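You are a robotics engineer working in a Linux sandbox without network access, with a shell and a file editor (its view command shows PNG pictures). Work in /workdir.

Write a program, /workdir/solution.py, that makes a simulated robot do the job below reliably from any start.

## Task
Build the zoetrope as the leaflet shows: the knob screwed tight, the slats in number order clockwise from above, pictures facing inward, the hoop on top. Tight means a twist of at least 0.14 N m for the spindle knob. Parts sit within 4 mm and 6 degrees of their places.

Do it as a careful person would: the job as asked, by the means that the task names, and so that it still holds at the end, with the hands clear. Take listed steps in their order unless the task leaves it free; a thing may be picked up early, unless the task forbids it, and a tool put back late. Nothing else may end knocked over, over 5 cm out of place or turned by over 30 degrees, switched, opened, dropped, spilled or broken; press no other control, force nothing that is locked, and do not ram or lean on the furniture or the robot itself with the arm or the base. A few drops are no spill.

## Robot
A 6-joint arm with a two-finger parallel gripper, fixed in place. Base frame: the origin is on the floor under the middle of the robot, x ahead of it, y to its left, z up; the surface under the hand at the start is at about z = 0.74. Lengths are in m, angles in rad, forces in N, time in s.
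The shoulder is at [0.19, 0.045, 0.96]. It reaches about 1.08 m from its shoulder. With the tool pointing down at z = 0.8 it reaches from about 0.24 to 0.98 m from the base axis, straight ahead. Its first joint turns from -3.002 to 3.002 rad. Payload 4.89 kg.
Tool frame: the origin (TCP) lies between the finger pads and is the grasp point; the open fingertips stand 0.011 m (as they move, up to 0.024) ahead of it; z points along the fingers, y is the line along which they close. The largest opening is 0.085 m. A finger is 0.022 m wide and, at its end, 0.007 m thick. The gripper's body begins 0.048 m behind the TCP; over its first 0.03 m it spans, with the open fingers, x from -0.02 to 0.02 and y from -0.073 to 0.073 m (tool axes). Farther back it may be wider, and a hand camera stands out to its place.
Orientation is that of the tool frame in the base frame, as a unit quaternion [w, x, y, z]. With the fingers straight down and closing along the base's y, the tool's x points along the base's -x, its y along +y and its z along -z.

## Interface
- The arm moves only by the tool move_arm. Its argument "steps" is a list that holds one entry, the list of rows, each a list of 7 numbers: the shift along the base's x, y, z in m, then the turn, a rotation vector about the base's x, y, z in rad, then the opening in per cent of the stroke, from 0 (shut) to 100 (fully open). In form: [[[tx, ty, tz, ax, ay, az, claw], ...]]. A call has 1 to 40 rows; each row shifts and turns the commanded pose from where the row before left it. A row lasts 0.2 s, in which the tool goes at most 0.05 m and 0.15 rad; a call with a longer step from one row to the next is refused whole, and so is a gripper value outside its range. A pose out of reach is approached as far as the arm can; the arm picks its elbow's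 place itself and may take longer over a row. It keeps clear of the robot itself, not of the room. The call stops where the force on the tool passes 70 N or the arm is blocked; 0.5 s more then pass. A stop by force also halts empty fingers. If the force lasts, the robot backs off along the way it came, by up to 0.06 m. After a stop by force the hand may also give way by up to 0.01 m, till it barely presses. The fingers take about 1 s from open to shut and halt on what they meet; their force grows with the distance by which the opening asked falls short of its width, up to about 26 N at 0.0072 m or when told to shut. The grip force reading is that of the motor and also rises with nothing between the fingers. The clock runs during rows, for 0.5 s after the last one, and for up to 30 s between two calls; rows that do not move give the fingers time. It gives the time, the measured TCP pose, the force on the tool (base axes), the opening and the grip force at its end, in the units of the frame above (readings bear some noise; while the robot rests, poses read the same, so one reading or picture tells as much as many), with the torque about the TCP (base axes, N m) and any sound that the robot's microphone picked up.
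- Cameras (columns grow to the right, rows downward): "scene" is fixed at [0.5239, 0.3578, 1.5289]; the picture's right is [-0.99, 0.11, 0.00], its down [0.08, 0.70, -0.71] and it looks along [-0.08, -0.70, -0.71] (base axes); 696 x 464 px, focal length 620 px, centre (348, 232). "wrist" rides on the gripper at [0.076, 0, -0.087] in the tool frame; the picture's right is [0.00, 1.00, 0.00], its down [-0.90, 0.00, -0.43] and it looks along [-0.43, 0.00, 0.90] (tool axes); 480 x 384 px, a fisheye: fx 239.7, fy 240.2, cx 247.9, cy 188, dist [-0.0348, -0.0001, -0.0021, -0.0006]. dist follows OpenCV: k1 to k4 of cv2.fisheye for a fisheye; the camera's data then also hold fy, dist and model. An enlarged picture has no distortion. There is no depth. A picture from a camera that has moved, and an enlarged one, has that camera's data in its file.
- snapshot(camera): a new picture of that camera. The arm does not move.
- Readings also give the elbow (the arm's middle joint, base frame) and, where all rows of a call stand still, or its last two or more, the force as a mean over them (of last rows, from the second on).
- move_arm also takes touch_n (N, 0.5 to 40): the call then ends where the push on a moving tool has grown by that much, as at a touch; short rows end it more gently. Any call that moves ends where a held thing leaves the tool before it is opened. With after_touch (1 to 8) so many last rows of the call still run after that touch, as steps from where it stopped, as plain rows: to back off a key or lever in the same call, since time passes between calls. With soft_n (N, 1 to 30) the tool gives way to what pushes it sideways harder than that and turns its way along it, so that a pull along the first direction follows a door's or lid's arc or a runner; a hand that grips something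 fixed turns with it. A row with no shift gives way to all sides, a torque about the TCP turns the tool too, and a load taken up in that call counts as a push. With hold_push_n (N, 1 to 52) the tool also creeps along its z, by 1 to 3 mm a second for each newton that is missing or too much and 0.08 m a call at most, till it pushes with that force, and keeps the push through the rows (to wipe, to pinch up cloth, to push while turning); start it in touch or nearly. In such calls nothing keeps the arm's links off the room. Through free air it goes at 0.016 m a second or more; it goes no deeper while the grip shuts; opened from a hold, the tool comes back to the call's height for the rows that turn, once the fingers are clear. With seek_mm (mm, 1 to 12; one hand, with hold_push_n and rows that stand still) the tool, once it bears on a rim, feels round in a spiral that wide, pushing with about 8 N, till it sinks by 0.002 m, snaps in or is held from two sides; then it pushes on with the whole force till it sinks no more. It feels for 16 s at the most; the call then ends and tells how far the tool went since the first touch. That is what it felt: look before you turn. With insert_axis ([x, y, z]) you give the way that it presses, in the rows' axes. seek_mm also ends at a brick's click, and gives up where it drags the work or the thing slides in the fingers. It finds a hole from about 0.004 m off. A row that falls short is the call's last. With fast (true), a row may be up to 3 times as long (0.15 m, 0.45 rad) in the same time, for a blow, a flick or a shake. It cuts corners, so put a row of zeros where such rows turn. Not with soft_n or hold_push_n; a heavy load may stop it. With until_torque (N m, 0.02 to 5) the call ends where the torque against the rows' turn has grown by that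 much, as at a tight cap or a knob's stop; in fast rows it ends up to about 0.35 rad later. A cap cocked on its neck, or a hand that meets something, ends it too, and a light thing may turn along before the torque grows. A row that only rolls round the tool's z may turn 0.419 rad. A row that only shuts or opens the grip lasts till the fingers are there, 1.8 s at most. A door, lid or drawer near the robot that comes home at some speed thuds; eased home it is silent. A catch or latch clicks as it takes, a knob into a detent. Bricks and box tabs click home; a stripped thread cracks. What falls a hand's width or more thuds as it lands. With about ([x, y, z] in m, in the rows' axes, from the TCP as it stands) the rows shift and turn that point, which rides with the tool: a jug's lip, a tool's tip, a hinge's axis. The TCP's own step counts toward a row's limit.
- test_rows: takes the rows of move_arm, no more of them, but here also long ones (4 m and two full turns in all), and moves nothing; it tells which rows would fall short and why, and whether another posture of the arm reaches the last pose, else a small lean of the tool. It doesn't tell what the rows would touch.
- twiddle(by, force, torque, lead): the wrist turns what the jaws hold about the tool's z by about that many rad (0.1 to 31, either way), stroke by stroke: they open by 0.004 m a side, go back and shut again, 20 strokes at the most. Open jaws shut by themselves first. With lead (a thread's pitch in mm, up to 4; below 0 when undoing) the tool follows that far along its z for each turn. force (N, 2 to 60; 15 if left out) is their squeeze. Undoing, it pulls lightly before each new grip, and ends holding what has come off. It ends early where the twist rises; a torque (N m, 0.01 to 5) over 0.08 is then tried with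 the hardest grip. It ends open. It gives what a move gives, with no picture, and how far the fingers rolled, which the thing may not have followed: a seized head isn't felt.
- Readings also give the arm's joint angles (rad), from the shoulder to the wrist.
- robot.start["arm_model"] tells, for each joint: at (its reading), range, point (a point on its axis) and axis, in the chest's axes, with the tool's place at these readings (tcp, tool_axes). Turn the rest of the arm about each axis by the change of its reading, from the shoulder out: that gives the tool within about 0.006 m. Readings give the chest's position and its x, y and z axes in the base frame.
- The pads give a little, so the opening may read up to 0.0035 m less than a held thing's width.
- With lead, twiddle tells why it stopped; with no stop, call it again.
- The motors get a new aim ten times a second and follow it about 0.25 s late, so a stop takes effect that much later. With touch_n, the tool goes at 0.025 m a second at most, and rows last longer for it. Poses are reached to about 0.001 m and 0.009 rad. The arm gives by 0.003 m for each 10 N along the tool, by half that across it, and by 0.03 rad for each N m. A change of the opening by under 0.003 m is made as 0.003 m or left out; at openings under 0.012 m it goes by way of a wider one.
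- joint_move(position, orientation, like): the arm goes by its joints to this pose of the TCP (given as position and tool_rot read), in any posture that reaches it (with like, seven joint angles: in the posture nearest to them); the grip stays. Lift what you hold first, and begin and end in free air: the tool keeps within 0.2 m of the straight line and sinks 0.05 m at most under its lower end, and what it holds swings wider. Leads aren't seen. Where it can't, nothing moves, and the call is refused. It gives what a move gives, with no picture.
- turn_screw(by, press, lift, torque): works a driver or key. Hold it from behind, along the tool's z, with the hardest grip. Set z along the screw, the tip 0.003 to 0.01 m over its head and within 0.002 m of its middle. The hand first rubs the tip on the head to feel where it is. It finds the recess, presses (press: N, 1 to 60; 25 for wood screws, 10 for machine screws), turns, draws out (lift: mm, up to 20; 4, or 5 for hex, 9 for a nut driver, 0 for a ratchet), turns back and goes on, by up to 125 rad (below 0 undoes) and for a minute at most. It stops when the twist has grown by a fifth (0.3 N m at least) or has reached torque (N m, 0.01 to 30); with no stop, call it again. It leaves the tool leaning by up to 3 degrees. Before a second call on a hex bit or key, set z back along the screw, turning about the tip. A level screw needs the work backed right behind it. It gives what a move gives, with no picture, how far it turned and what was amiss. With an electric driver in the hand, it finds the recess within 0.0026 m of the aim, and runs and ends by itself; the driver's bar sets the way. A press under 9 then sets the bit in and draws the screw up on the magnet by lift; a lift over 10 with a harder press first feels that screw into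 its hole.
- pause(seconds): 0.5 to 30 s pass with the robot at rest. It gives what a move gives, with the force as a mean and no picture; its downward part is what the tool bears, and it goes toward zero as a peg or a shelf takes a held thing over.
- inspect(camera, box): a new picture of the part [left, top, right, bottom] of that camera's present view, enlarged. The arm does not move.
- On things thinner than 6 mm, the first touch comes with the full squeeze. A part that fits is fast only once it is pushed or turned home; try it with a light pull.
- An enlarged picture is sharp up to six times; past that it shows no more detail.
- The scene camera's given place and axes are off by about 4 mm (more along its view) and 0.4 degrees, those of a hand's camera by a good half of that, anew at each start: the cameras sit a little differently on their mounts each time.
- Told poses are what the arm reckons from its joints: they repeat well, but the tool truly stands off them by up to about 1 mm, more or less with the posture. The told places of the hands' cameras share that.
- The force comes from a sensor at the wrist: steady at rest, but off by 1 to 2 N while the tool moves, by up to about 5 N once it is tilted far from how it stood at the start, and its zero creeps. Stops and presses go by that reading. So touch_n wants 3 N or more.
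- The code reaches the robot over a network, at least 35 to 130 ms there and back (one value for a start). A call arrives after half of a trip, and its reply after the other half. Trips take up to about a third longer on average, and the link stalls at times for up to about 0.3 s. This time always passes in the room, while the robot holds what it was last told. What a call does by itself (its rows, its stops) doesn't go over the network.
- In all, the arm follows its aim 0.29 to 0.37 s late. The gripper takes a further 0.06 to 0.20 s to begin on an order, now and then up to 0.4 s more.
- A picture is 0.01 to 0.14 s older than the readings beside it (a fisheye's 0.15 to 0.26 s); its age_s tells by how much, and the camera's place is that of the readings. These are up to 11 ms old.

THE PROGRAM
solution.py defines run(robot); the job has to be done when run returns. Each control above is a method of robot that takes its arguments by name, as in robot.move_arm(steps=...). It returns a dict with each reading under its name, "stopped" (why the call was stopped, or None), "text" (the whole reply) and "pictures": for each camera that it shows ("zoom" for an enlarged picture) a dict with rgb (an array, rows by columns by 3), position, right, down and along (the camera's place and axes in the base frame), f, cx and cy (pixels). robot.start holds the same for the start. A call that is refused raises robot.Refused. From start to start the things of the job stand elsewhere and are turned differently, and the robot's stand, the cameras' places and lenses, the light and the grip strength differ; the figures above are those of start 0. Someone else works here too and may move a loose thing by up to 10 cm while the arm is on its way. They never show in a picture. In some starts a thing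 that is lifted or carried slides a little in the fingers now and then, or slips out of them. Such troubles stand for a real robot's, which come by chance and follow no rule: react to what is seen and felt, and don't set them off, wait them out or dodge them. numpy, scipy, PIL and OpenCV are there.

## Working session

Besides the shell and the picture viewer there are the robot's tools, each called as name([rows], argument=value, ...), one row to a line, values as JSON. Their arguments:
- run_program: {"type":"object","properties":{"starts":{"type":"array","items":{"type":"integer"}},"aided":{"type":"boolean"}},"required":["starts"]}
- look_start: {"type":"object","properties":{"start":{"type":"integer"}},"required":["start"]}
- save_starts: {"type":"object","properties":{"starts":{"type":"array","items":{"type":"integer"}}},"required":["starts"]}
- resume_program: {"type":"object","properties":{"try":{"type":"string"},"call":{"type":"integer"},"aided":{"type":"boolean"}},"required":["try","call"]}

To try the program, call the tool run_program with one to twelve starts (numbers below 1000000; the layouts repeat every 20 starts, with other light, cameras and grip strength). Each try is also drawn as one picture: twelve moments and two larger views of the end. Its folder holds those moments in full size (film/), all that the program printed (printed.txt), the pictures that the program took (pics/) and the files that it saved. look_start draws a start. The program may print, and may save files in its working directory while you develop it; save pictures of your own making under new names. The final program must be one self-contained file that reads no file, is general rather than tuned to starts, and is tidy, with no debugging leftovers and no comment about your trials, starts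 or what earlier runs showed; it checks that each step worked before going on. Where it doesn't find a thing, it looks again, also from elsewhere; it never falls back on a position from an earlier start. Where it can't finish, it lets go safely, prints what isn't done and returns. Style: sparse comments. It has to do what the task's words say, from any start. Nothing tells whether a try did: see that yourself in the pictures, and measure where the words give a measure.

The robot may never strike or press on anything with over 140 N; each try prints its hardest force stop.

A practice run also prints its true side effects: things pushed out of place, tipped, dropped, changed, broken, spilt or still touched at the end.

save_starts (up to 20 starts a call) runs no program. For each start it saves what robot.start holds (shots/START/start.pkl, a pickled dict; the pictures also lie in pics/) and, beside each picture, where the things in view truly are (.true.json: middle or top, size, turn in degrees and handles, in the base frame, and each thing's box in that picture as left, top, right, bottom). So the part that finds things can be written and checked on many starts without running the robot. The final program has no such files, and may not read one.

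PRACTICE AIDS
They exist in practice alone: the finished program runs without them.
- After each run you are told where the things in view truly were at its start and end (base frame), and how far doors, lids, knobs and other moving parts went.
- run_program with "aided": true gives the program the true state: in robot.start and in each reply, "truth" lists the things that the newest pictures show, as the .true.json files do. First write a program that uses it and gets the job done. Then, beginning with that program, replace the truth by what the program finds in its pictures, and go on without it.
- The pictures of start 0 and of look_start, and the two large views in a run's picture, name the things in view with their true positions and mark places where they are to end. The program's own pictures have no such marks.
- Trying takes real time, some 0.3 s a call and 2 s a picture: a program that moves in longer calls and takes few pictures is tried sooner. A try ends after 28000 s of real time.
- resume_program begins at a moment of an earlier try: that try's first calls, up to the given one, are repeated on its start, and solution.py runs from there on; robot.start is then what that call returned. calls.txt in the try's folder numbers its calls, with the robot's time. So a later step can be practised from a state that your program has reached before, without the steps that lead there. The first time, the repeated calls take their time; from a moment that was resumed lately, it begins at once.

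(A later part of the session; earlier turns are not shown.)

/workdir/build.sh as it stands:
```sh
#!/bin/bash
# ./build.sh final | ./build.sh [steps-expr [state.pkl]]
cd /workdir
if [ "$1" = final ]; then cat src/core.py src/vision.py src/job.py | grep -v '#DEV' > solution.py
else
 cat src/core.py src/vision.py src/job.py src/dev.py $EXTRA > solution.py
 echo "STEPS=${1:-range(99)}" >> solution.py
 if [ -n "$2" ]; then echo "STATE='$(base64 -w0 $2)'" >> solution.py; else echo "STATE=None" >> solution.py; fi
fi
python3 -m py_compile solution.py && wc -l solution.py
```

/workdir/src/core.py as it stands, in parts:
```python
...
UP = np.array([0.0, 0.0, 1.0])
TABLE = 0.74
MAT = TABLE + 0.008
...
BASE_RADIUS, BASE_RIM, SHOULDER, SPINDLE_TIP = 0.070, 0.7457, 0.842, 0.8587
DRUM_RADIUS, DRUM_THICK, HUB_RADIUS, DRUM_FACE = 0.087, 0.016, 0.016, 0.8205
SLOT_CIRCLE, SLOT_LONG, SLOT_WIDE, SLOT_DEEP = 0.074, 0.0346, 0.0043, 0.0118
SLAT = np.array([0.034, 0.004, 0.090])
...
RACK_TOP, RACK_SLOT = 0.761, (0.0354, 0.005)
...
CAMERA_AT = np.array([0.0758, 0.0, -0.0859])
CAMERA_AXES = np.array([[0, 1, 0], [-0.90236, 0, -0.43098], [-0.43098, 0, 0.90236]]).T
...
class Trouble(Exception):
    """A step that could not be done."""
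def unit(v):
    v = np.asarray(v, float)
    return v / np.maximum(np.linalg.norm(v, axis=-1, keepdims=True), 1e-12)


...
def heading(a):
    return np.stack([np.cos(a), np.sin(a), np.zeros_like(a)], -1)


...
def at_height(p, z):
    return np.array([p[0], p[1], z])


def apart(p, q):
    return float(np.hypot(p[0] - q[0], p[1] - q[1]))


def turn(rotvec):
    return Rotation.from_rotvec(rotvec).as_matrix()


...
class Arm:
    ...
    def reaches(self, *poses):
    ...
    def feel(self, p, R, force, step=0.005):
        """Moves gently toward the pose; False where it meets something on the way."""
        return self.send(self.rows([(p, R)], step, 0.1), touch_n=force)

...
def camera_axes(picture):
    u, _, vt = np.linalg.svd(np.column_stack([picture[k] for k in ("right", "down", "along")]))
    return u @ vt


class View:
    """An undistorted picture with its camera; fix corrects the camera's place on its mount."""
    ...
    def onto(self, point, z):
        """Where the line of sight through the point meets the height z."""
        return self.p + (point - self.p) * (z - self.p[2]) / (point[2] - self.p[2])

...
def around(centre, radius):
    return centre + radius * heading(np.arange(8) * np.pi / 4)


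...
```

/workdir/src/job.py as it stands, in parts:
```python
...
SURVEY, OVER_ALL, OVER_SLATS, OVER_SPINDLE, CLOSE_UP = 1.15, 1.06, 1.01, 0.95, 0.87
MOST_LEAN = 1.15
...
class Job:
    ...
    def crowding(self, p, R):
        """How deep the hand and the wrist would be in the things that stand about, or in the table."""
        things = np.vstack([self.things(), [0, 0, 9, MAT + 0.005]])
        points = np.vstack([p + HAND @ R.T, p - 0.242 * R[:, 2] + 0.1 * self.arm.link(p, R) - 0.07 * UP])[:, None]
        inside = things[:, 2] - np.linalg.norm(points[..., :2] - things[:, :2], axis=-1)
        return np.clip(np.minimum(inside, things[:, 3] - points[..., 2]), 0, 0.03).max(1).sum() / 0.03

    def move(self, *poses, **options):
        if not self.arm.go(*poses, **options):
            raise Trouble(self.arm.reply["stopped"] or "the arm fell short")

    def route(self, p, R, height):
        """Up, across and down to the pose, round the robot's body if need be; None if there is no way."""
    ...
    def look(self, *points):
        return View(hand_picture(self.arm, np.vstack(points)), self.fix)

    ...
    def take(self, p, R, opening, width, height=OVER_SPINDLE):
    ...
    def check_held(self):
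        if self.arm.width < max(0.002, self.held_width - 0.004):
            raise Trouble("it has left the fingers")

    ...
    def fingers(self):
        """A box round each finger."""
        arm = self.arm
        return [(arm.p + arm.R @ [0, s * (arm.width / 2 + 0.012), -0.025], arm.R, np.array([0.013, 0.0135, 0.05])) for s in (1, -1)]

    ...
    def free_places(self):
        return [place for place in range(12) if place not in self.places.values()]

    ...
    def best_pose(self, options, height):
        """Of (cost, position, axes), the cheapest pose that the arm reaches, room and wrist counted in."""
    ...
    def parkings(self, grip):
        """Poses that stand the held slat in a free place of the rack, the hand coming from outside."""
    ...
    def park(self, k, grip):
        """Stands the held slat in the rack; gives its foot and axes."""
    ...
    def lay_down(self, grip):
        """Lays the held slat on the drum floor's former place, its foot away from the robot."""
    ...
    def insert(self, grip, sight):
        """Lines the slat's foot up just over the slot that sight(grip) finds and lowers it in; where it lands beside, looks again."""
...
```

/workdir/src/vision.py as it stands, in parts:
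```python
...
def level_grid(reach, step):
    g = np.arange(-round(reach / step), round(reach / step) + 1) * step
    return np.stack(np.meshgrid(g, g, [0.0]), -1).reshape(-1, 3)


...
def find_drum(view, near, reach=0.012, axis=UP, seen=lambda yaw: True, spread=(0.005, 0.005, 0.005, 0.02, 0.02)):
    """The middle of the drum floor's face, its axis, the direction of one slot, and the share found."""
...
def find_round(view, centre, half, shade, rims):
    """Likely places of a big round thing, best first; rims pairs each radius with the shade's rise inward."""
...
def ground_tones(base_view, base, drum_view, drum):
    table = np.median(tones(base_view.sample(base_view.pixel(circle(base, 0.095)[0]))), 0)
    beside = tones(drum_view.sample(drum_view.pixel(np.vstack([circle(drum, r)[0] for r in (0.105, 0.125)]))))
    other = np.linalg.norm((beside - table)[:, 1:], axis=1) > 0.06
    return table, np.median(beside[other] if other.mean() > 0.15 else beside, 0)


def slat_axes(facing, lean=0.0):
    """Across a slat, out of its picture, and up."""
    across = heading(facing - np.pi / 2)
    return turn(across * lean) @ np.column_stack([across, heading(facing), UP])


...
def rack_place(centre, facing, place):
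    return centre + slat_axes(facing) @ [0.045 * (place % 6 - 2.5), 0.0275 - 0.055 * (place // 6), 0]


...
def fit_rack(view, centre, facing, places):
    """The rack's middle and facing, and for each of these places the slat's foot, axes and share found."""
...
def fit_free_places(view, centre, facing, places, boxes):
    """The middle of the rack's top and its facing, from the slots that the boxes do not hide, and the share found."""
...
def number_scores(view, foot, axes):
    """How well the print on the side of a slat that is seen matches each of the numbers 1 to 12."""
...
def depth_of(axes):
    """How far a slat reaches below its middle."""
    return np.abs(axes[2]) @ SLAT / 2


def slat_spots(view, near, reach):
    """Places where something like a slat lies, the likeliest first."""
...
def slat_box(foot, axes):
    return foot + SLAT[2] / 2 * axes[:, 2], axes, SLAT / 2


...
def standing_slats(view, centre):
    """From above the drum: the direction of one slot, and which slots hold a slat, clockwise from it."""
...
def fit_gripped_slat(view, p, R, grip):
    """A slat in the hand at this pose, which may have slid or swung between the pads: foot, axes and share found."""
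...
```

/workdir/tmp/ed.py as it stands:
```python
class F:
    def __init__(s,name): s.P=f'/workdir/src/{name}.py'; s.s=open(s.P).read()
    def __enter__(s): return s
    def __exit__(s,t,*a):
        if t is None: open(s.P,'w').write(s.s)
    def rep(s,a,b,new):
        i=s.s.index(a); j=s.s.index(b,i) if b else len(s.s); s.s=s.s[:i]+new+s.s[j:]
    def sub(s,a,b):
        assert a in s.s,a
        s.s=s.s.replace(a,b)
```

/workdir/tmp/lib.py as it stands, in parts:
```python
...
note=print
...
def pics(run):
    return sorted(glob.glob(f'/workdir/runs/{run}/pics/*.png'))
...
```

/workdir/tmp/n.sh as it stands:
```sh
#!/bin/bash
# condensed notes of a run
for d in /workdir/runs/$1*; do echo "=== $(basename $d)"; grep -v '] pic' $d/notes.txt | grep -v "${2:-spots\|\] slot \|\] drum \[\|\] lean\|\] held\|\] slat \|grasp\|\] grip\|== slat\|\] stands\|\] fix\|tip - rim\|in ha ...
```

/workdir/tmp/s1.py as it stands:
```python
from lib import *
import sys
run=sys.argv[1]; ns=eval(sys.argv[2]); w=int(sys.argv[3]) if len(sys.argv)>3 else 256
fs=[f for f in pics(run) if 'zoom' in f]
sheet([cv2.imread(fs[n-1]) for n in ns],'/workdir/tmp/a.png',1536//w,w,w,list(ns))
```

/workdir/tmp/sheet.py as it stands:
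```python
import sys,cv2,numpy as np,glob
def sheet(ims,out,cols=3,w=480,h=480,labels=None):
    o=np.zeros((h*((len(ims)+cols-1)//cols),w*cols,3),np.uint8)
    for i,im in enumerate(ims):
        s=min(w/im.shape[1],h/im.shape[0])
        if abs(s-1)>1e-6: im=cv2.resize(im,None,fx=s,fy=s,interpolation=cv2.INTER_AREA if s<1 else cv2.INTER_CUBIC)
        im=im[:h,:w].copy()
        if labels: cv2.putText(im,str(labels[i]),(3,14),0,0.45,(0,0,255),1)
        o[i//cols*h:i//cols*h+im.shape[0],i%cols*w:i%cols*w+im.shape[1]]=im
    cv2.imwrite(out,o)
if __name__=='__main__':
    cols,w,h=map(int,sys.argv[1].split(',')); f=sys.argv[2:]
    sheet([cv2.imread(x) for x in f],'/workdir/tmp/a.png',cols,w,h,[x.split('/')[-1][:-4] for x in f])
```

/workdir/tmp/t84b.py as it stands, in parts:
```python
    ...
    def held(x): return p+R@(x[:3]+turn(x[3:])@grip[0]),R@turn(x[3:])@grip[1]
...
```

View /workdir/tmp/a.png

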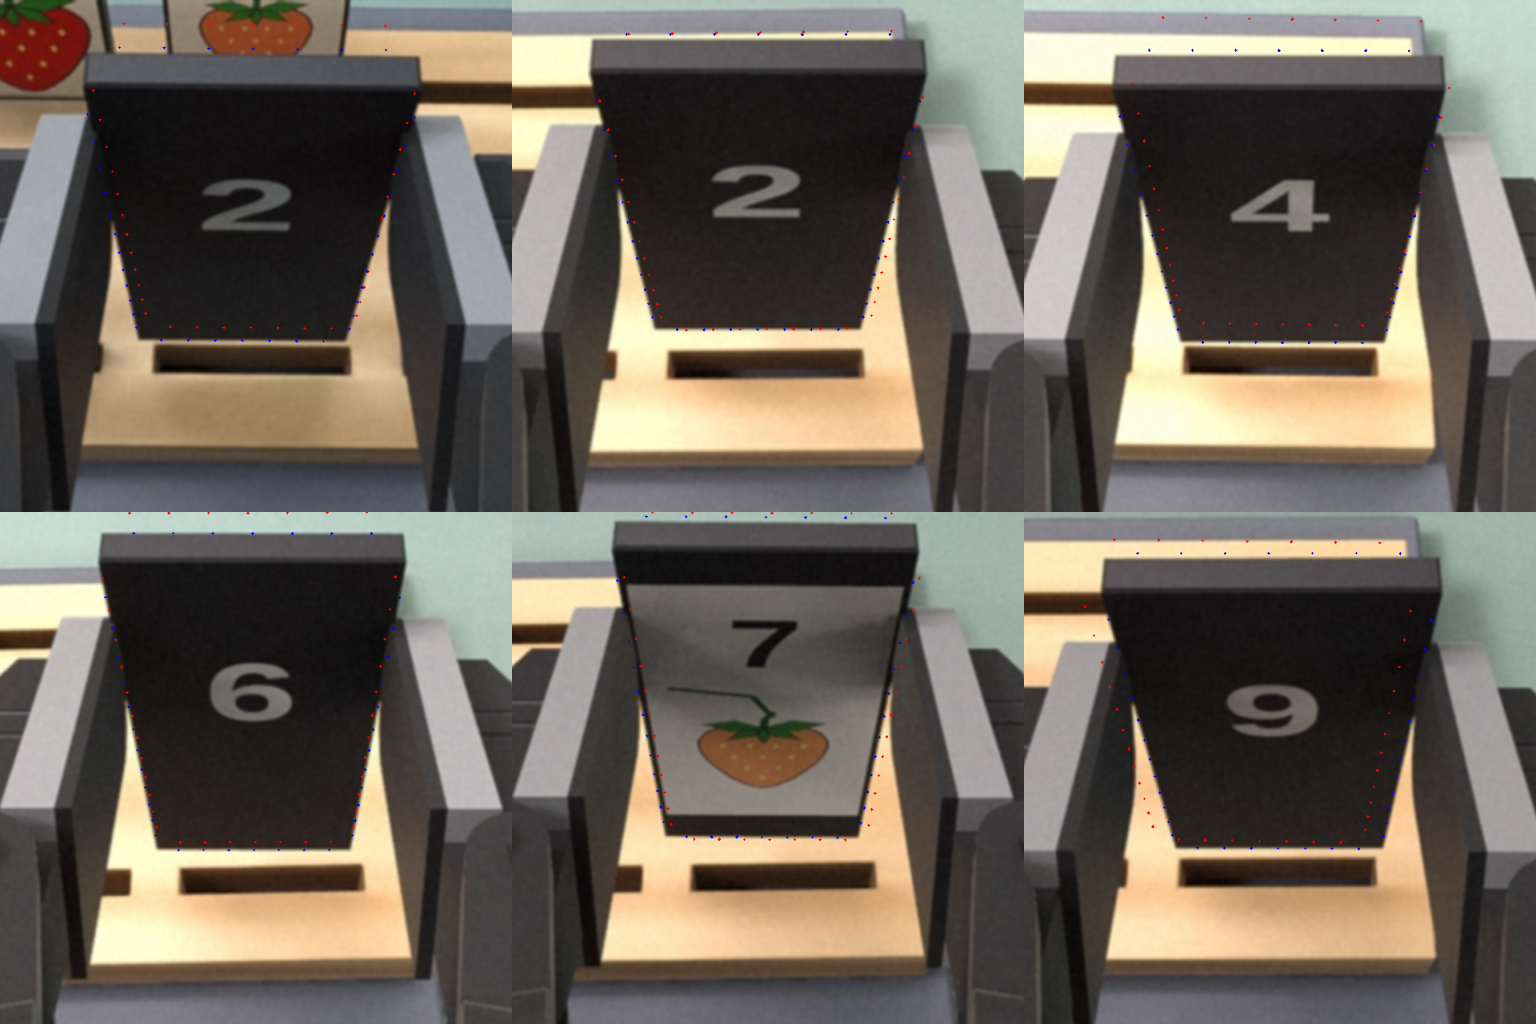

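```bash
cd /workdir && python3 - <<'E'
import sys; sys.path.insert(0,'tmp')
from ed import F
with F('job') as f:
    f.rep('''        def held(x):
            return arm.p + arm.R @ (x[:3]''','''    def park(self, k, grip):''','''        arm, top = self.arm, at_height(rack_place(*self.rack, place), RACK_TOP)
        back = np.pi * (arm.R @ grip[1][:, 1] @ heading(self.rack[1]) < 0)
        for beyond in (0.004, 0.008, 0.002):
            R = slat_axes(self.rack[1] + back) @ grip[1].T
            self.move((top + 0.02 * UP + beyond * unit(R[:, 2] * [1, 1, 0]) - R @ grip[0], R), step=0.02, rest=True)
            self.check_held()
            view = self.look(around(top, 0.06), around(top + 0.09 * UP, 0.02))
            foot, axes, share = fit_gripped_slat(view, arm.p, arm.R, grip)
            boxes = [slat_box(rack_place(*self.rack, i), slat_axes(self.rack[1])) for i in self.places.values()]
            centre, facing, found = fit_free_places(view, *self.rack, self.free_places(), boxes + [slat_box(foot, axes), *self.fingers()])
            note('place', place, np.round((centre - at_height(self.rack[0], RACK_TOP)) * 1e3, 1), round(facing - self.rack[1], 3), round(found, 2))  #DEV
            if share > 0.5:
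                grip = (foot - arm.p) @ arm.R, arm.R.T @ axes
                if found > 0.45:
                    self.rack = at_height(centre, MAT), facing
                    return grip, rack_place(centre, facing, place) - SLOT_DEEP * UP, slat_axes(facing + back)
        raise Trouble("its place in the rack is not clear")

''')
    f.sub('''    def take(self, p, R, opening, width, height=OVER_SPINDLE):
        arm = self.arm
        self.travel(p - 0.035 * R[:, 2], R, height, opening=opening)
        if not arm.feel(p, R, 5) and np.linalg.norm(arm.p - p) > 0.003:''','''    def take(self, p, R, opening, width, height=OVER_SPINDLE, deeper=0.0):
        """Grips at the pose, or as much deeper as there is room, and lifts a little; gives the pose of the grip."""
        arm = self.arm
        self.travel(p - 0.035 * R[:, 2], R, height, opening=opening)
        if not arm.feel(p + deeper * R[:, 2], R, 5) and (p - arm.p) @ R[:, 2] > 0.003:''')
    f.sub('''p, R = self.take(p, R, SLAT[i] + 0.007, SLAT[i])''','''p, R = self.take(p, R, SLAT[i] + 0.007, SLAT[i], deeper=0.004)''')
    f.sub('''            if self.route(p, R, height):
                note('pose\'''','''            if self.can_approach(p, R, height):
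                note('pose\'''')
    f.sub('''any(self.route(p, R, OVER_SLATS) for _, p, R in self.parkings(grip))''','''any(self.can_approach(p, R, OVER_SLATS) for _, p, R in self.parkings(grip))''')
    f.sub('''    def travel(self, p, R, height=OVER_SPINDLE, **options):''','''    def can_approach(self, p, R, height):
        poses = self.route(p - 0.035 * R[:, 2], R, height)
        return bool(poses) and self.arm.reaches(*poses, (p, R))

    def travel(self, p, R, height=OVER_SPINDLE, **options):''')
E
cat > tmp/t84d.py <<'E'
from lib import *
run='032_start84'
fs=[f for f in pics(run) if 'zoom' in f]
def P(n):
    f=fs[n-1]; j=json.load(open(f[:-4]+'.json')); j['rgb']=np.array(PIL.Image.open(f).convert('RGB')); return j
fix,cen,fac,occ=pickle.load(open('/workdir/tmp/s84.pkl','rb'))
pc=P(57); v=View(pc,fix); R=camera_axes(pc)@CAMERA_AXES.T; p=np.array(pc['position'])-R@CAMERA_AT
top=at_height(rack_place(cen,fac,4),RACK_TOP)
foot0,ax0=top+0.02*UP,slat_axes(fac); grip=(foot0-p)@R,R.T@ax0
foot,axes,sh=fit_gripped_slat(v,p,R,grip)
fing=[(p+R@[0,s*(0.034/2+0.012),-0.025],R,np.array([0.013,0.0135,0.05])) for s in (1,-1)]
boxes=[slat_box(rack_place(cen,fac,i),slat_axes(fac)) for i in occ]
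c2,f2,found=fit_free_places(v,cen,fac,[4,9],boxes+[slat_box(foot,axes),*fing]); print((c2-cen)*1e3,f2-fac,found)
# state
v=View(P(40),fix); drum=np.array([.3322,-.550,DRUM_FACE]); c,ax,yaw,sh=find_drum(v,drum,0.006); print(c,yaw,sh)
drum=at_height(c,DRUM_FACE); yaw,filled=standing_slats(v,drum); print(yaw,filled); yaw-=np.flatnonzero(filled)[0]*np.pi/6
v=View(P(44),fix); hoop=find_round(v,np.array([.1,-.7,.75]),.3,redness,[(0.086,0.3),(0.063,-0.3)])[0]; print(hoop)
v=View(P(39),fix); sl=fit_rack(v,cen,fac,occ+[4])[2]; places={int(np.argmax(number_scores(v,f,a))):i for i,(f,a,_) in sl.items()}; print(places); places.pop(1)
v=View(P(46),fix); 
base=at_height(drum,BASE_RIM); spare=np.array([.507,-.305,MAT])
grounds=ground_tones(View(P(1)),at_height(base,TABLE),View(P(4)),spare)
v=View(P(44),fix); sp=slat_spots(v,hoop,.15)[0]; print(sp)
d=dict(fix=fix,base=base,drum=drum,hoop=hoop,rack=(cen,fac),side=spare-base,spare=spare,grounds=grounds,taken=None,held_width=.004,yaw=yaw,spots=[],tall=np.zeros((0,3)),places=places,strays={1:v.onto(sp,.765)},standing={0},unsure=False)
pickle.dump(d,open('/workdir/tmp/s84.state','wb'))
E
cd tmp; python3 t84d.py
```

```text
gripped [-1.4 -0.1 -2.7 14.   9.6  7.7] 0.82
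[-1.5867  1.144  13.3563] -0.00015399264631277276 1.0
[ 0.3327 -0.5506  0.8204] 0.24954420991343376 0.9351851851851852
slots [ 0.73  0.68  0.67  0.73 -0.34  0.71  0.78  0.67  0.64  0.7   0.65  0.7 ]
0.2617993877991494 [False False False False  True False False False False False False False]
[ 0.088 -0.648  0.757]
{3: 0, 8: 1, 4: 2, 10: 3, 6: 5, 9: 6, 2: 7, 5: 8, 7: 10, 11: 11, 1: 4}
[ 0.136 -0.684  0.748]
```

```bash
cd /workdir && cat > src/x.py <<'E'
LIMIT=150
_take=Job.take
def take(self,*a,**k):
    r=_take(self,*a,**k)
    if k.get('deeper'): self.look(around(self.arm.p+0.02*self.arm.R[:,2],0.05)); note('after lift',self.arm.width,self.arm.force)
    return r
Job.take=take
E
EXTRA=src/x.py ./build.sh '[9]' tmp/s84.state
```

```text
1829 solution.py
```

resume_program(try="032_start84", call=221, aided=true)

```text
start 84: the program ran to its end; ended at 556 s after 150 calls; force stops 0; side effects: zoe slat is still touched; picture: runs/033_start84/film.png
truly, at the start (base frame, m): wooden column middle [0.585, -0.537, 0.755], turned 52.0 degrees; brass collar middle [0.682, -0.336, 0.752], turned -135.0 degrees; ball bearing middle [0.645, -0.445, 0.75], turned 64.0 degrees; drum floor middle [0.507, -0.305, 0.762], turned -29.0 degrees; brass collar middle [0.269, -0.368, 0.744], turned -111.0 degrees; picture slat middle [0.209, -0.826, 0.793], turned -135.0 degrees; picture slat middle [0.202, -0.755, 0.793], turned -135.0 degrees; picture slat middle [0.146, -0.889, 0.793], turned -135.0 degrees; picture slat middle [0.075, -0.882, 0.793], turned -135.0 degrees; picture slat middle [0.138, -0.819, 0.793], turned -135.0 degrees; picture slat middle [0.177, -0.857, 0.793], turned -135.0 degrees; picture slat middle [0.234, -0.723, 0.793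], turned -135.0 degrees; picture slat middle [0.241, -0.794, 0.793], turned -135.0 degrees; picture slat middle [0.107, -0.85, 0.793], turned -135.0 degrees; picture slat middle [0.114, -0.921, 0.793], turned -135.0 degrees; picture slat middle [0.17, -0.787, 0.793], turned -135.0 degrees
truly, at the end (base frame, m): drum floor middle [0.333, -0.551, 0.819], turned -46.0 degrees; brass collar middle [0.332, -0.55, 0.838], turned -66.0 degrees; picture slat middle [0.313, -0.622, 0.854], turned 164.0 degrees; picture slat middle [0.201, -0.754, 0.819], turned 45.0 degrees; picture slat middle [0.146, -0.889, 0.793], turned -135.0 degrees; picture slat middle [0.075, -0.882, 0.793], turned -135.0 degrees; picture slat middle [0.138, -0.819, 0.793], turned -135.0 degrees; picture slat middle [0.177, -0.857, 0.793], turned -135.0 degrees; picture slat middle [0.234, -0.723, 0.793], turned -135.0 degrees; picture slat middle [0.241, -0.794, 0.793], turned -135.0 degrees; picture slat middle [0.107, -0.85, 0.793], turned -135.0 degrees; picture slat middle [0.114, -0.921, 0.793], turned -135.0 degrees; picture slat middle [0.17, -0.787, 0.793], turned -135.0 degrees; picture slat middle [0.273, -0.762, 0.793], turned -135.0 degrees; top hoop middle [0.088, -0.647, 0.755], turned -33.0 degrees; spindle knob middle [0.332, -0.55, 0.851], turned -49.0 degrees
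Trouble with slat 2: stopped in row 1: the held thing left the tool; the commanded pose is now the measured one
limit
```

```bash
cd /workdir
tmp/n.sh 033 'zzzz'; ls runs/033_start84/pics | grep png | tr '\n' ' '
```

```text
=== 033_start84
0,0 == slat 2 458
6,2 loose [ 0.1389 -0.6822 0.7619] [ 0.086 -0.964 -0.251] 0.55
33,2 pose 2.09 lean 0.07 crowd 0.0 [ 0.113 -0.654 0.777]
37,2 grip 0.0338 [ 0.1 0.3 -3.1] [ 0.6 -0.2 0.8]
39,3 after lift 0.0338 [ 0.9 0. -0.6]
41,3 pose -0.97 lean 0.33 crowd 0.0 [ 0.478 -0.288 0.771]
43,3 STOPPED move_arm stopped in row 1: the held thing left the tool; the commanded pose is now the 
43,3 TROUBLE stopped in row 1: the held thing left the tool; the commanded pose is now the measured 
45,3 == slat 2 482
48,4 slots [ 0.66 0.63 0.62 0.54 -0.31 0.78 0.79 0.66 0.66 0.63 0.69 0.68]
48,4 count [0 0 0 0 1 0 0 0 0 0 0 0] -0.022
54,6 loose [ 0.1383 -0.631 0.779 ] [-0.165 0.463 -0.871] 0.11
63,9 loose [ 0.1368 -0.6781 0.7622] [ 0.141 -0.967 -0.211] 0.45
95,9 pose 2.1 lean 0.01 crowd 0.0 [ 0.107 -0.652 0.776]
99,9 grip 0.0338 [ 0.5 -0.2 -2.4] [ 0.2 -0.2 2.8]
101,10 after lift 0.0338 [ 1.1 -0.2 -0.6]
103,10 pose -0.97 lean 0.22 crowd 0.0 [ 0.476 -0.287 0.771]
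114,12 loose [ 0.5088 -0.3049 0.7493] [-0.018 -1. -0.008] 0.84
132,12 pose -0.58 lean -0.57 crowd 0.0 [ 0.48 -0.289 0.773]
138,12 grip 0.0338 [0.5 0.1 0.2] [1.2 1.2 3.4]
140,13 after lift 0.0338 [1.4 0.3 1. ]
145,13 pose 1.26 lean 1.0 crowd 0.34 [ 0.185 -0.738 0.826]
149,14 gripped [ -5.2 -0.1 3.9 1. 237.1 -1.3] 0.86
149,14 place 4 [-0.5 1. 0.3] -0.001 1.0
256_zoom.png 259_zoom.png 262_zoom.png 296_zoom.png 305_zoom.png 308_zoom.png 311_zoom.png 314_zoom.png 318_zoom.png 321_zoom.png 359_zoom.png 370_zoom.png 373_zoom.png 399_zoom.png 409_zoom.png 
```

```bash
cd /workdir/tmp && python3 s1.py 033_start84 'range(1,16)' 300; grep -n "" ../runs/033_start84/calls.txt | sed -n '34,46p' | tr '\n' ';'
```

```text
34:34 36.1 s test_rows;35:35 39.9 s move_arm;36:36 42.1 s move_arm;37:37 43.6 s move_arm;38:38 45.0 s move_arm;39:39 45.1 s test_rows;40:40 45.2 s test_rows;41:41 49.4 s move_arm;42:42 49.6 s inspect;43:43 50.6 s move_arm;44:44 52.2 s move_arm;45:45 53.5 s move_arm;46:46 62.1 s move_arm;
```

View /workdir/tmp/a.png

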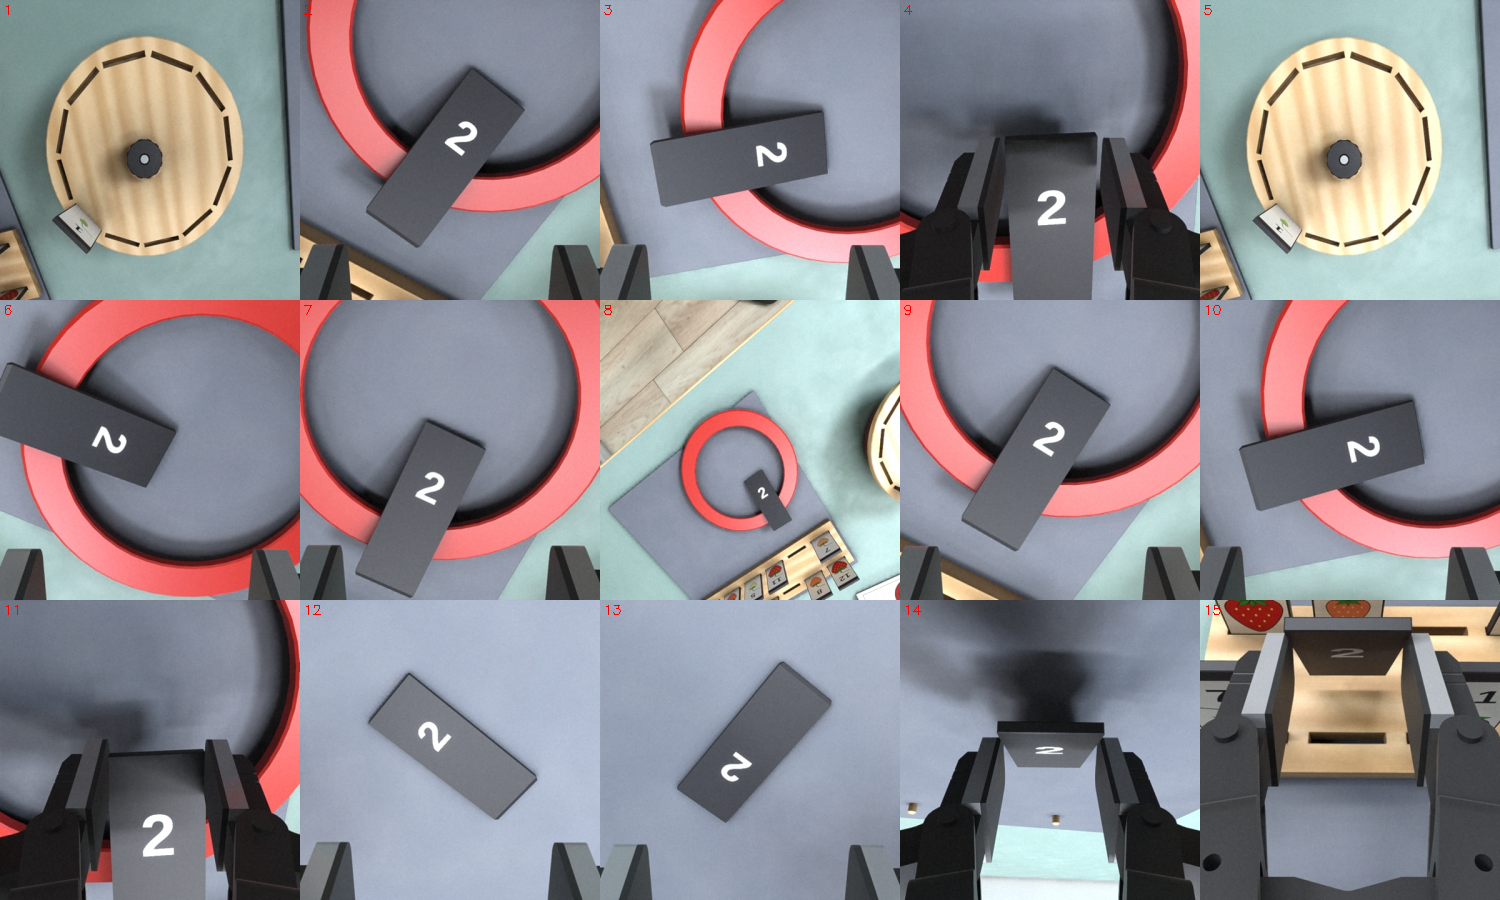

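```bash
cd /workdir && python3 - <<'E'
import sys; sys.path.insert(0,'tmp')
from ed import F
with F('vision') as f:
    f.sub("for swung in np.arange(-10, 11) * 0.02:","for swung in np.arange(-25, 26) * 0.02:")
    f.sub("level_grid(0.006, 0.0005)[:, [0, 2, 1]], []","level_grid(0.006, 0.0005)[:, [0, 2, 1]], []")
    f.sub("""        return p + R @ (x[:3] + turn(x[3:]) @ grip[0]), R @ turn(x[3:]) @ grip[1]

    def model""","""        return p + R @ (pivot + x[:3] + turn(x[3:]) @ (grip[0] - pivot)), R @ turn(x[3:]) @ grip[1]

    def model""")
    f.sub('''    slides, tried = level_grid''','''    pivot = grip[0] + ([0, 0, 0.02] - grip[0]) @ grip[1][:, 2] * grip[1][:, 2]
    slides, tried = level_grid''')
with F('job') as f:
    f.sub('''        for beyond in (0.004, 0.008, 0.002):''','''        for beyond in (0.004, 0.008, 0.002, 0.006):''')
    f.sub('''                if found > 0.45:
                    self.rack = at_height(centre, MAT), facing''','''                if found > 0.45 and axes[2, 2] > np.cos(0.06):
                    self.rack = at_height(centre, MAT), facing''')
    f.sub('''        for _ in range(4):
            try:
                note('==\'''','''        for _ in range(6):
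            try:
                note('==\'''')
E
cd tmp && sed -i "s/^ims=\[\]/cases.append((pic('033_start84',15),fix,cen,fac,4)); ims=[]/" t84c.py && python3 t84c.py; cd ..; sed -i 's/LIMIT=150/LIMIT=260/' src/x.py; EXTRA=src/x.py ./build.sh '[9]' tmp/s84.state
```

```text
gripped [-1.4 -0.5 -2.4 12.7  8.8  8.6] 0.79
[1.4035 2.1764 0.1189] 0.4521019458770752
gripped [ 0.1 -0.5 -0.4  3.7  2.4 15. ] 0.86
[1.4931 0.1573 0.3323] 0.443469762802124
gripped [ -2.4  -1.   -2.1  -3.7   4.9 -14.3] 0.8
[ 0.0527  2.7615 -0.9392] 0.4470865726470947
gripped [-1.8  0.3 -1.1  5.1 12.3  7.4] 0.87
[ 0.2706  0.9849 -1.0925] 0.44271349906921387
gripped [-0.3 -0.9 -0.1  5.9 11.3  5.4] 0.88
[ 1.3638 -0.5302 -0.1866] 0.4464292526245117
gripped [ -1.1   2.6  -0.5   4.3  -0.7 -15.8] 0.86
[-3.3168  0.9922 -0.6163] 0.4515089988708496
gripped [  2.1   0.2   6.9   3.2 240.8  -2.1] 0.79
[ -0.1237 -22.8554  -0.0348] 0.45497775077819824
1830 solution.py
```

resume_program(try="032_start84", call=221, aided=true)

```text
start 84: the program ran to its end; ended at 683 s after 260 calls; force stops 0; side effects: none; picture: runs/034_start84/film.png
truly, at the start (base frame, m): wooden column middle [0.585, -0.537, 0.755], turned 52.0 degrees; brass collar middle [0.682, -0.336, 0.752], turned -135.0 degrees; ball bearing middle [0.645, -0.445, 0.75], turned 64.0 degrees; drum floor middle [0.507, -0.305, 0.762], turned -29.0 degrees; brass collar middle [0.269, -0.368, 0.744], turned -111.0 degrees; picture slat middle [0.209, -0.826, 0.793], turned -135.0 degrees; picture slat middle [0.202, -0.755, 0.793], turned -135.0 degrees; picture slat middle [0.146, -0.889, 0.793], turned -135.0 degrees; picture slat middle [0.075, -0.882, 0.793], turned -135.0 degrees; picture slat middle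 [0.138, -0.819, 0.793], turned -135.0 degrees; picture slat middle [0.177, -0.857, 0.793], turned -135.0 degrees; picture slat middle [0.234, -0.723, 0.793], turned -135.0 degrees; picture slat middle [0.241, -0.794, 0.793], turned -135.0 degrees; picture slat middle [0.107, -0.85, 0.793], turned -135.0 degrees; picture slat middle [0.114, -0.921, 0.793], turned -135.0 degrees; picture slat middle [0.17, -0.787, 0.793], turned -135.0 degrees
truly, at the end (base frame, m): drum floor middle [0.333, -0.55, 0.819], turned -45.0 degrees; brass collar middle [0.333, -0.55, 0.838], turned -65.0 degrees; picture slat middle [0.315, -0.62, 0.854], turned 165.0 degrees; picture slat middle [0.477, -0.238, 0.765], turned -69.0 degrees; picture slat middle [0.146, -0.889, 0.793], turned -135.0 degrees; picture slat middle [0.075, -0.882, 0.793], turned -135.0 degrees; picture slat middle [0.138, -0.819, 0.793], turned -135.0 degrees; picture slat middle [0.177, -0.858, 0.793], turned -135.0 degrees; picture slat middle [0.234, -0.723, 0.793], turned -135.0 degrees; picture slat middle [0.241, -0.794, 0.793], turned -135.0 degrees; picture slat middle [0.107, -0.85, 0.793], turned -135.0 degrees; picture slat middle [0.114, -0.921, 0.793], turned -135.0 degrees; picture slat middle [0.17, -0.787, 0.793], turned -135.0 degrees; picture slat middle [0.273, -0.762, 0.793], turned -135.0 degrees; top hoop middle [0.088, -0.647, 0.755], turned -33.0 degrees; spindle knob middle [0.332, -0.55, 0.851], turned -49.0 degrees
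Trouble with slat 2: stopped in row 5: the held thing left the tool; the commanded pose is now the measured one
Trouble with slat 2: its place in the rack is not clear
limit
```

```bash
cd /workdir; tmp/n.sh 034 'zzzz\|count\|slots'; cd tmp; ls ../runs/034_start84/pics | grep -c png;  python3 s1.py 034_start84 'range(4,28)' 256
```

```text
=== 034_start84
0,0 == slat 2 458
6,2 loose [ 0.1386 -0.6821 0.7622] [ 0.073 -0.963 -0.26 ] 0.49
33,2 pose 2.09 lean 0.07 crowd 0.0 [ 0.113 -0.654 0.776]
37,2 grip 0.0338 [-0.1 1. -3.5] [ 0.2 -0.4 1.2]
39,3 after lift 0.0338 [ 0.9 -0.1 -0.8]
41,3 pose -0.97 lean 0.32 crowd 0.0 [ 0.477 -0.288 0.771]
52,5 loose [ 0.5079 -0.3041 0.7488] [-0.031 -1. -0.003] 0.82
70,5 pose -0.58 lean -0.57 crowd 0.0 [ 0.479 -0.287 0.773]
76,5 grip 0.0338 [ 0.1 -0.5 0.3] [0.9 0.2 3.2]
78,6 after lift 0.0338 [1.8 0.9 0.7]
83,6 pose 1.25 lean 1.0 crowd 0.34 [ 0.186 -0.738 0.826]
85,6 STOPPED move_arm stopped in row 5: the held thing left the tool; the commanded pose is now the 
85,6 TROUBLE stopped in row 5: the held thing left the tool; the commanded pose is now the measured 
87,6 == slat 2 512
96,9 loose [ 0.4888 -0.2714 0.7541] [ 0.991 0.109 -0.073] 0.08
108,13 loose [ 0.4763 -0.2362 0.7647] [-1. -0.002 -0.005] 0.62
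146,13 pose -0.57 lean -0.57 crowd 0.0 [ 0.464 -0.205 0.774]
155,13 grip 0.004 [ 0.4 -0.2 0.3] [0.5 0.9 1.9]
157,14 after lift 0.004 [0.6 0.1 1.1]
162,14 pose 1.93 lean 0.99 crowd 0.56 [ 0.215 -0.819 0.827]
164,14 ASTRAY [-0.6 1.1 1.6] {'fast': True}
167,15 gripped [ -2.6 -0.2 0.4 68.8 278.6 -16.5] 0.34
167,15 place 9 [ 0.9 -0.6 0. ] -0.0 0.09
169,16 gripped [ -6.8 0.3 -3.3 27.3 39.8 -13.6] 0.38
169,16 place 9 [ 1. -1. -0.] 0.0 0.09
171,17 gripped [ -4.3 -0.8 1.1 53.7 242.6 -6. ] 0.43
171,17 place 9 [-0.4 0.6 -0. ] 0.0 0.09
173,18 gripped [ -5.8 0.6 -1.9 13.4 206.9 11.8] 0.43
173,18 place 9 [-0.5 0.5 0. ] -0.0 0.09
173,18 TROUBLE its place in the rack is not clear
175,18 ASTRAY [-0.2 0.5 -2.2] {'fast': True}
179,18 == slat 2 589
188,21 loose [ 0.1959 -0.8369 0.7755] [0.999 0.045 0.005] 0.15
221,30 loose [ 0.4767 -0.2374 0.7644] [-1. -0.002 -0.004] 0.63
259,30 pose -0.57 lean -0.57 crowd 0.0 [ 0.464 -0.206 0.774]
31
```

View /workdir/tmp/a.png

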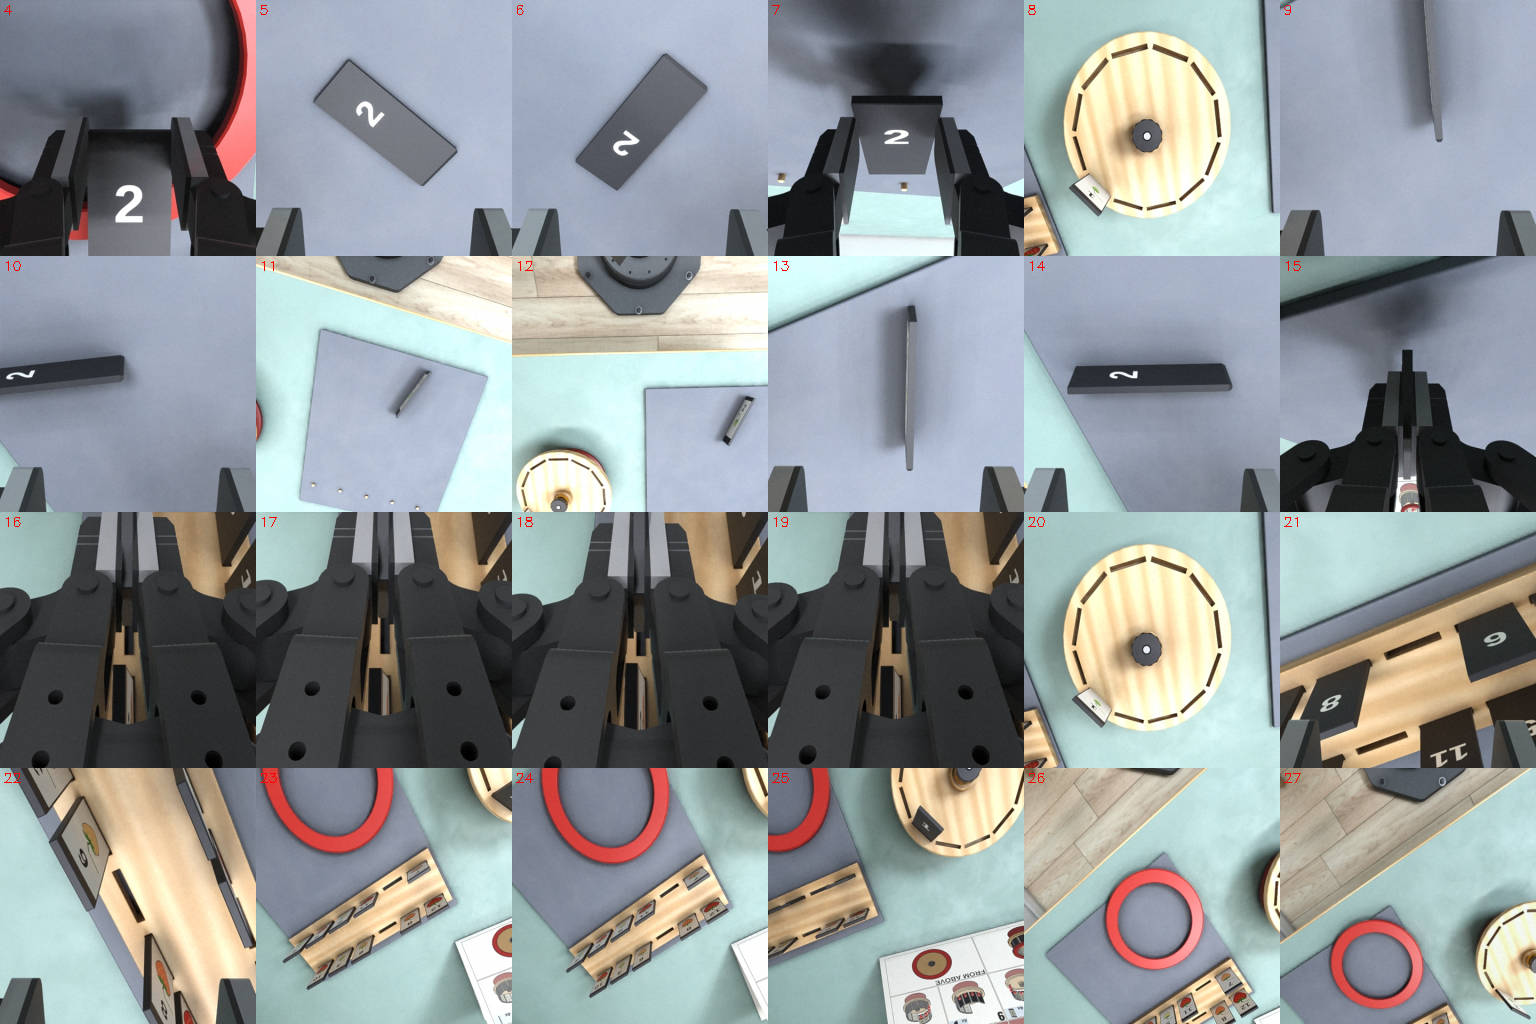

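```bash
cd /workdir
for d in runs/018* runs/020* runs/030*; do echo "$d: $(grep '\] held' $d/notes.txt | sed 's/.*held \[//; s/\].*//' | awk '{ if ($1*$1+$3*$3>1.5 || $5*$5>400) printf "(%s %s %s) ", $1,$3,$5; else printf ". "}')"; done; for d in runs/018* runs/020* runs/03[01]*; do echo "$d: $(grep 'in hand' $d/notes.txt | sed 's/.*in hand \[//; s/\] \[/ /; s/\]//' | awk '{ if ($1*$1+$3*$3>1.5 || $4*$4>0.001) printf "(%s %s %s %s) ", $1,$3,$4,$7; else printf ". "}')"; done
```

```text
runs/018_start42: . . . . . . . . . . . . 
runs/018_start44: (-0.35 -1.27 11.36) (1.07 -2.19 -12.09) (1.11 -2.46 -8.81) (0.98 -2.13 -6.76) (0.9 -1.96 -7.23) (0.93 -2.2 -5.25) (0.71 -1.4 -6.93) (0.71 -1.31 -11.55) . . (0.81 -1.44 -5.83) (0.61 -1.74 -8.44) (0.64 -1.68 -11.47) 
runs/018_start55: . . . . . . . . . 
runs/020_start41: . . . . . . . 
runs/020_start43: . . . . . . 
runs/020_start49: . . . . . . 
runs/030_start65: . . . . . . . . . . . . 
runs/030_start71: . . . . . . . . . . . . 
runs/018_start42: . . . . . . (-1.5 2.1 0.008 0.72) 
runs/018_start44: (0.3 0.6 -0.047 0.79) . . . . . (0.3 1.4 0.016 0.71) 
runs/018_start55: . . . . . . 
runs/020_start41: . . . . 
runs/020_start43: . . . . 
runs/020_start49: (5.2 0. -0.045 0.19) (1.4 -0. 0.002 0.67) . . . 
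runs/030_start65: . . . . . . (1.1 1.5 0.016 0.76) 
runs/030_start71: (1.4 0. 0.003 0.68) . . . . . (-0.4 1.4 0.017 0.73) 
runs/031_start60: . . . . . . 
runs/031_start66: . . . . . . 
runs/031_start67: . . . . . . 
runs/031_start68: . . . . . 
runs/031_start70: . . . . . . 
runs/031_start73: . . . . . 
```

```bash
cd /workdir && python3 - <<'E'
import sys; sys.path.insert(0,'tmp')
from ed import F
with F('job') as f:
    f.sub('''        return grip[0] @ grip[1][:, 2] < -0.04 and any(''','''        by_edges_near_top = abs(grip[1][1, 0]) > 0.9 and grip[0] @ grip[1][:, 2] < -0.04
        return by_edges_near_top and any(''')
    f.rep('''    def lay_down(self, grip):''','''        p, R = self.best_pose(options, OVER_SLATS)
        self.travel(p + 0.012''','''    def lay_down(self, grip):
        """Lays the held slat on the drum floor's former place, its foot away from the robot; held by its faces, it is left to tip flat."""
        options, slant = [], 0.9 * grip[1][1, 1]
        for facing, lean in product(np.arange(24) * np.pi / 12, (np.pi / 2, -np.pi / 2)):
            for axes in (slat_axes(facing, lean) @ turn(s * slant * UP) for s in (1, -1)):
                R, centre = axes @ grip[1].T, self.spare + (depth_of(axes) + 0.001) * UP
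                if -R[2, 2] > np.cos(MOST_LEAN):
                    options.append((axes[:, 2] @ unit(self.spare * [1, 1, 0]), centre - SLAT[2] / 2 * axes[:, 2] - R @ grip[0], R))
''')
    f.sub('''            if not parks and apart(self.strays[k], self.spare) < 0.02:
                raise Trouble("there is no place for it within reach")
''','')
    f.sub('''        self.travel(p - 0.05 * R[:, 2], R, opening=0)
''','''        if self.places and self.crowding(p, R) > 1 and apart(centre, self.rack[0]) < 0.15:
            raise Trouble("the other slats hem it in")
        self.travel(p - 0.05 * R[:, 2], R, opening=0)
''')
    f.sub('''                self.strays[k] = self.arm.p
''','''                self.strays[k] = self.taken[0] if self.arm.width > 0.002 else self.arm.p
''')
E
python3 - <<'E'
import pickle,numpy as np
d=pickle.load(open('/workdir/tmp/s84.state','rb')); d['strays']={1:np.array([.477,-.238,.765])}; d['yaw']-=0.022; pickle.dump(d,open('/workdir/tmp/s84b.state','wb'))
E
sed -i 's/LIMIT=260/LIMIT=300/' src/x.py; EXTRA=src/x.py ./build.sh '[9]' tmp/s84b.state; sed -n '322,334p' runs/034_start84/calls.txt | tr '\n' ';'
```

```text
1831 solution.py
322 537.0 s move_arm;323 537.1 s inspect;324 539.2 s test_rows;325 541.5 s move_arm;326 541.6 s inspect;327 541.8 s test_rows;328 544.5 s move_arm;329 544.8 s inspect;330 546.9 s test_rows;331 547.1 s test_rows;332 547.2 s test_rows;333 547.3 s test_rows;334 547.5 s test_rows;
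```

resume_program(try="034_start84", call=329, aided=true)

```text
start 84: the program ran to its end; ended at 1056 s after 202 calls; force stops 0; side effects: none; picture: runs/035_start84/film.png
truly, at the start (base frame, m): wooden column middle [0.585, -0.537, 0.755], turned 52.0 degrees; brass collar middle [0.682, -0.336, 0.752], turned -135.0 degrees; ball bearing middle [0.645, -0.445, 0.75], turned 64.0 degrees; drum floor middle [0.507, -0.305, 0.762], turned -29.0 degrees; brass collar middle [0.269, -0.368, 0.744], turned -111.0 degrees; picture slat middle [0.209, -0.826, 0.793], turned -135.0 degrees; picture slat middle [0.202, -0.755, 0.793], turned -135.0 degrees; picture slat middle [0.146, -0.889, 0.793], turned -135.0 degrees; picture slat middle [0.075, -0.882, 0.793], turned -135.0 degrees; picture slat middle [0.138, -0.819, 0.793], turned -135.0 degrees; picture slat middle [0.177, -0.857, 0.793], turned -135.0 degrees; picture slat middle [0.234, -0.723, 0.793], turned -135.0 degrees; picture slat middle [0.241, -0.794, 0.793], turned -135.0 degrees; picture slat middle [0.107, -0.85, 0.793], turned -135.0 degrees; picture slat middle [0.114, -0.921, 0.793], turned -135.0 degrees; picture slat middle [0.17, -0.787, 0.793], turned -135.0 degrees
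truly, at the end (base frame, m): drum floor middle [0.333, -0.55, 0.819], turned -46.0 degrees; brass collar middle [0.333, -0.55, 0.838], turned -66.0 degrees; picture slat middle [0.313, -0.621, 0.854], turned 164.0 degrees; picture slat middle [0.221, -0.633, 0.797], turned 46.0 degrees; picture slat middle [0.164, -0.778, 0.793], turned -133.0 degrees; picture slat middle [0.093, -0.773, 0.793], turned -133.0 degrees; picture slat middle [0.157, -0.711, 0.793], turned -133.0 degrees; picture slat middle [0.194, -0.744, 0.793], turned -133.0 degrees; picture slat middle [0.247, -0.611, 0.793], turned -132.0 degrees; picture slat middle [0.254, -0.679, 0.793], turned -133.0 degrees; picture slat middle [0.124, -0.74, 0.793], turned -133.0 degrees; picture slat middle [0.133, -0.81, 0.793], turned -133.0 degrees; picture slat middle [0.186, -0.676, 0.793], turned -133.0 degrees; picture slat middle [0.285, -0.645, 0.793], turned -133.0 degrees; top hoop middle [0.098, -0.555, 0.755], turned -32.0 degrees; spindle knob middle [0.333, -0.55, 0.851], turned -49.0 degrees
Trouble with slat 2: it is not to be seen
Trouble with slat 2: it is not to be seen
Trouble with slat 2: it is not to be seen
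Trouble with slat 2: it is not to be seen
Trouble with slat 2: it is not to be seen
Trouble with slat 2: it is not to be seen
The zoetrope is built.
```

```bash
cd /workdir; tmp/n.sh 035 'zzzz\|count\|slots'
```

```text
=== 035_start84
0,0 == slat 2 547
6,2 loose [ 0.4596 -0.2266 0.7649] [-0.001 -0.876 0.483] 0.04
30,9 TROUBLE it is not to be seen
31,9 == slat 2 637
40,12 loose [ 0.4657 -0.2207 0.765 ] [-0.001 0.876 -0.482] 0.04
64,19 TROUBLE it is not to be seen
65,19 == slat 2 721
74,22 loose [ 0.4626 -0.2236 0.7651] [-0.001 0.879 0.476] 0.04
98,29 TROUBLE it is not to be seen
99,29 == slat 2 806
108,32 loose [ 0.4657 -0.2207 0.765 ] [0.005 0.876 0.482] 0.04
132,39 TROUBLE it is not to be seen
133,39 == slat 2 887
142,42 loose [ 0.4736 -0.2196 0.7427] [ 0.005 1. -0.029] 0.03
166,49 TROUBLE it is not to be seen
167,49 == slat 2 969
172,50 ASTRAY [-1.9 -1.6 -0.4] {'fast': True}
177,52 loose [ 0.4707 -0.2227 0.7427] [0.002 1. 0.031] 0.03
201,59 TROUBLE it is not to be seen
```

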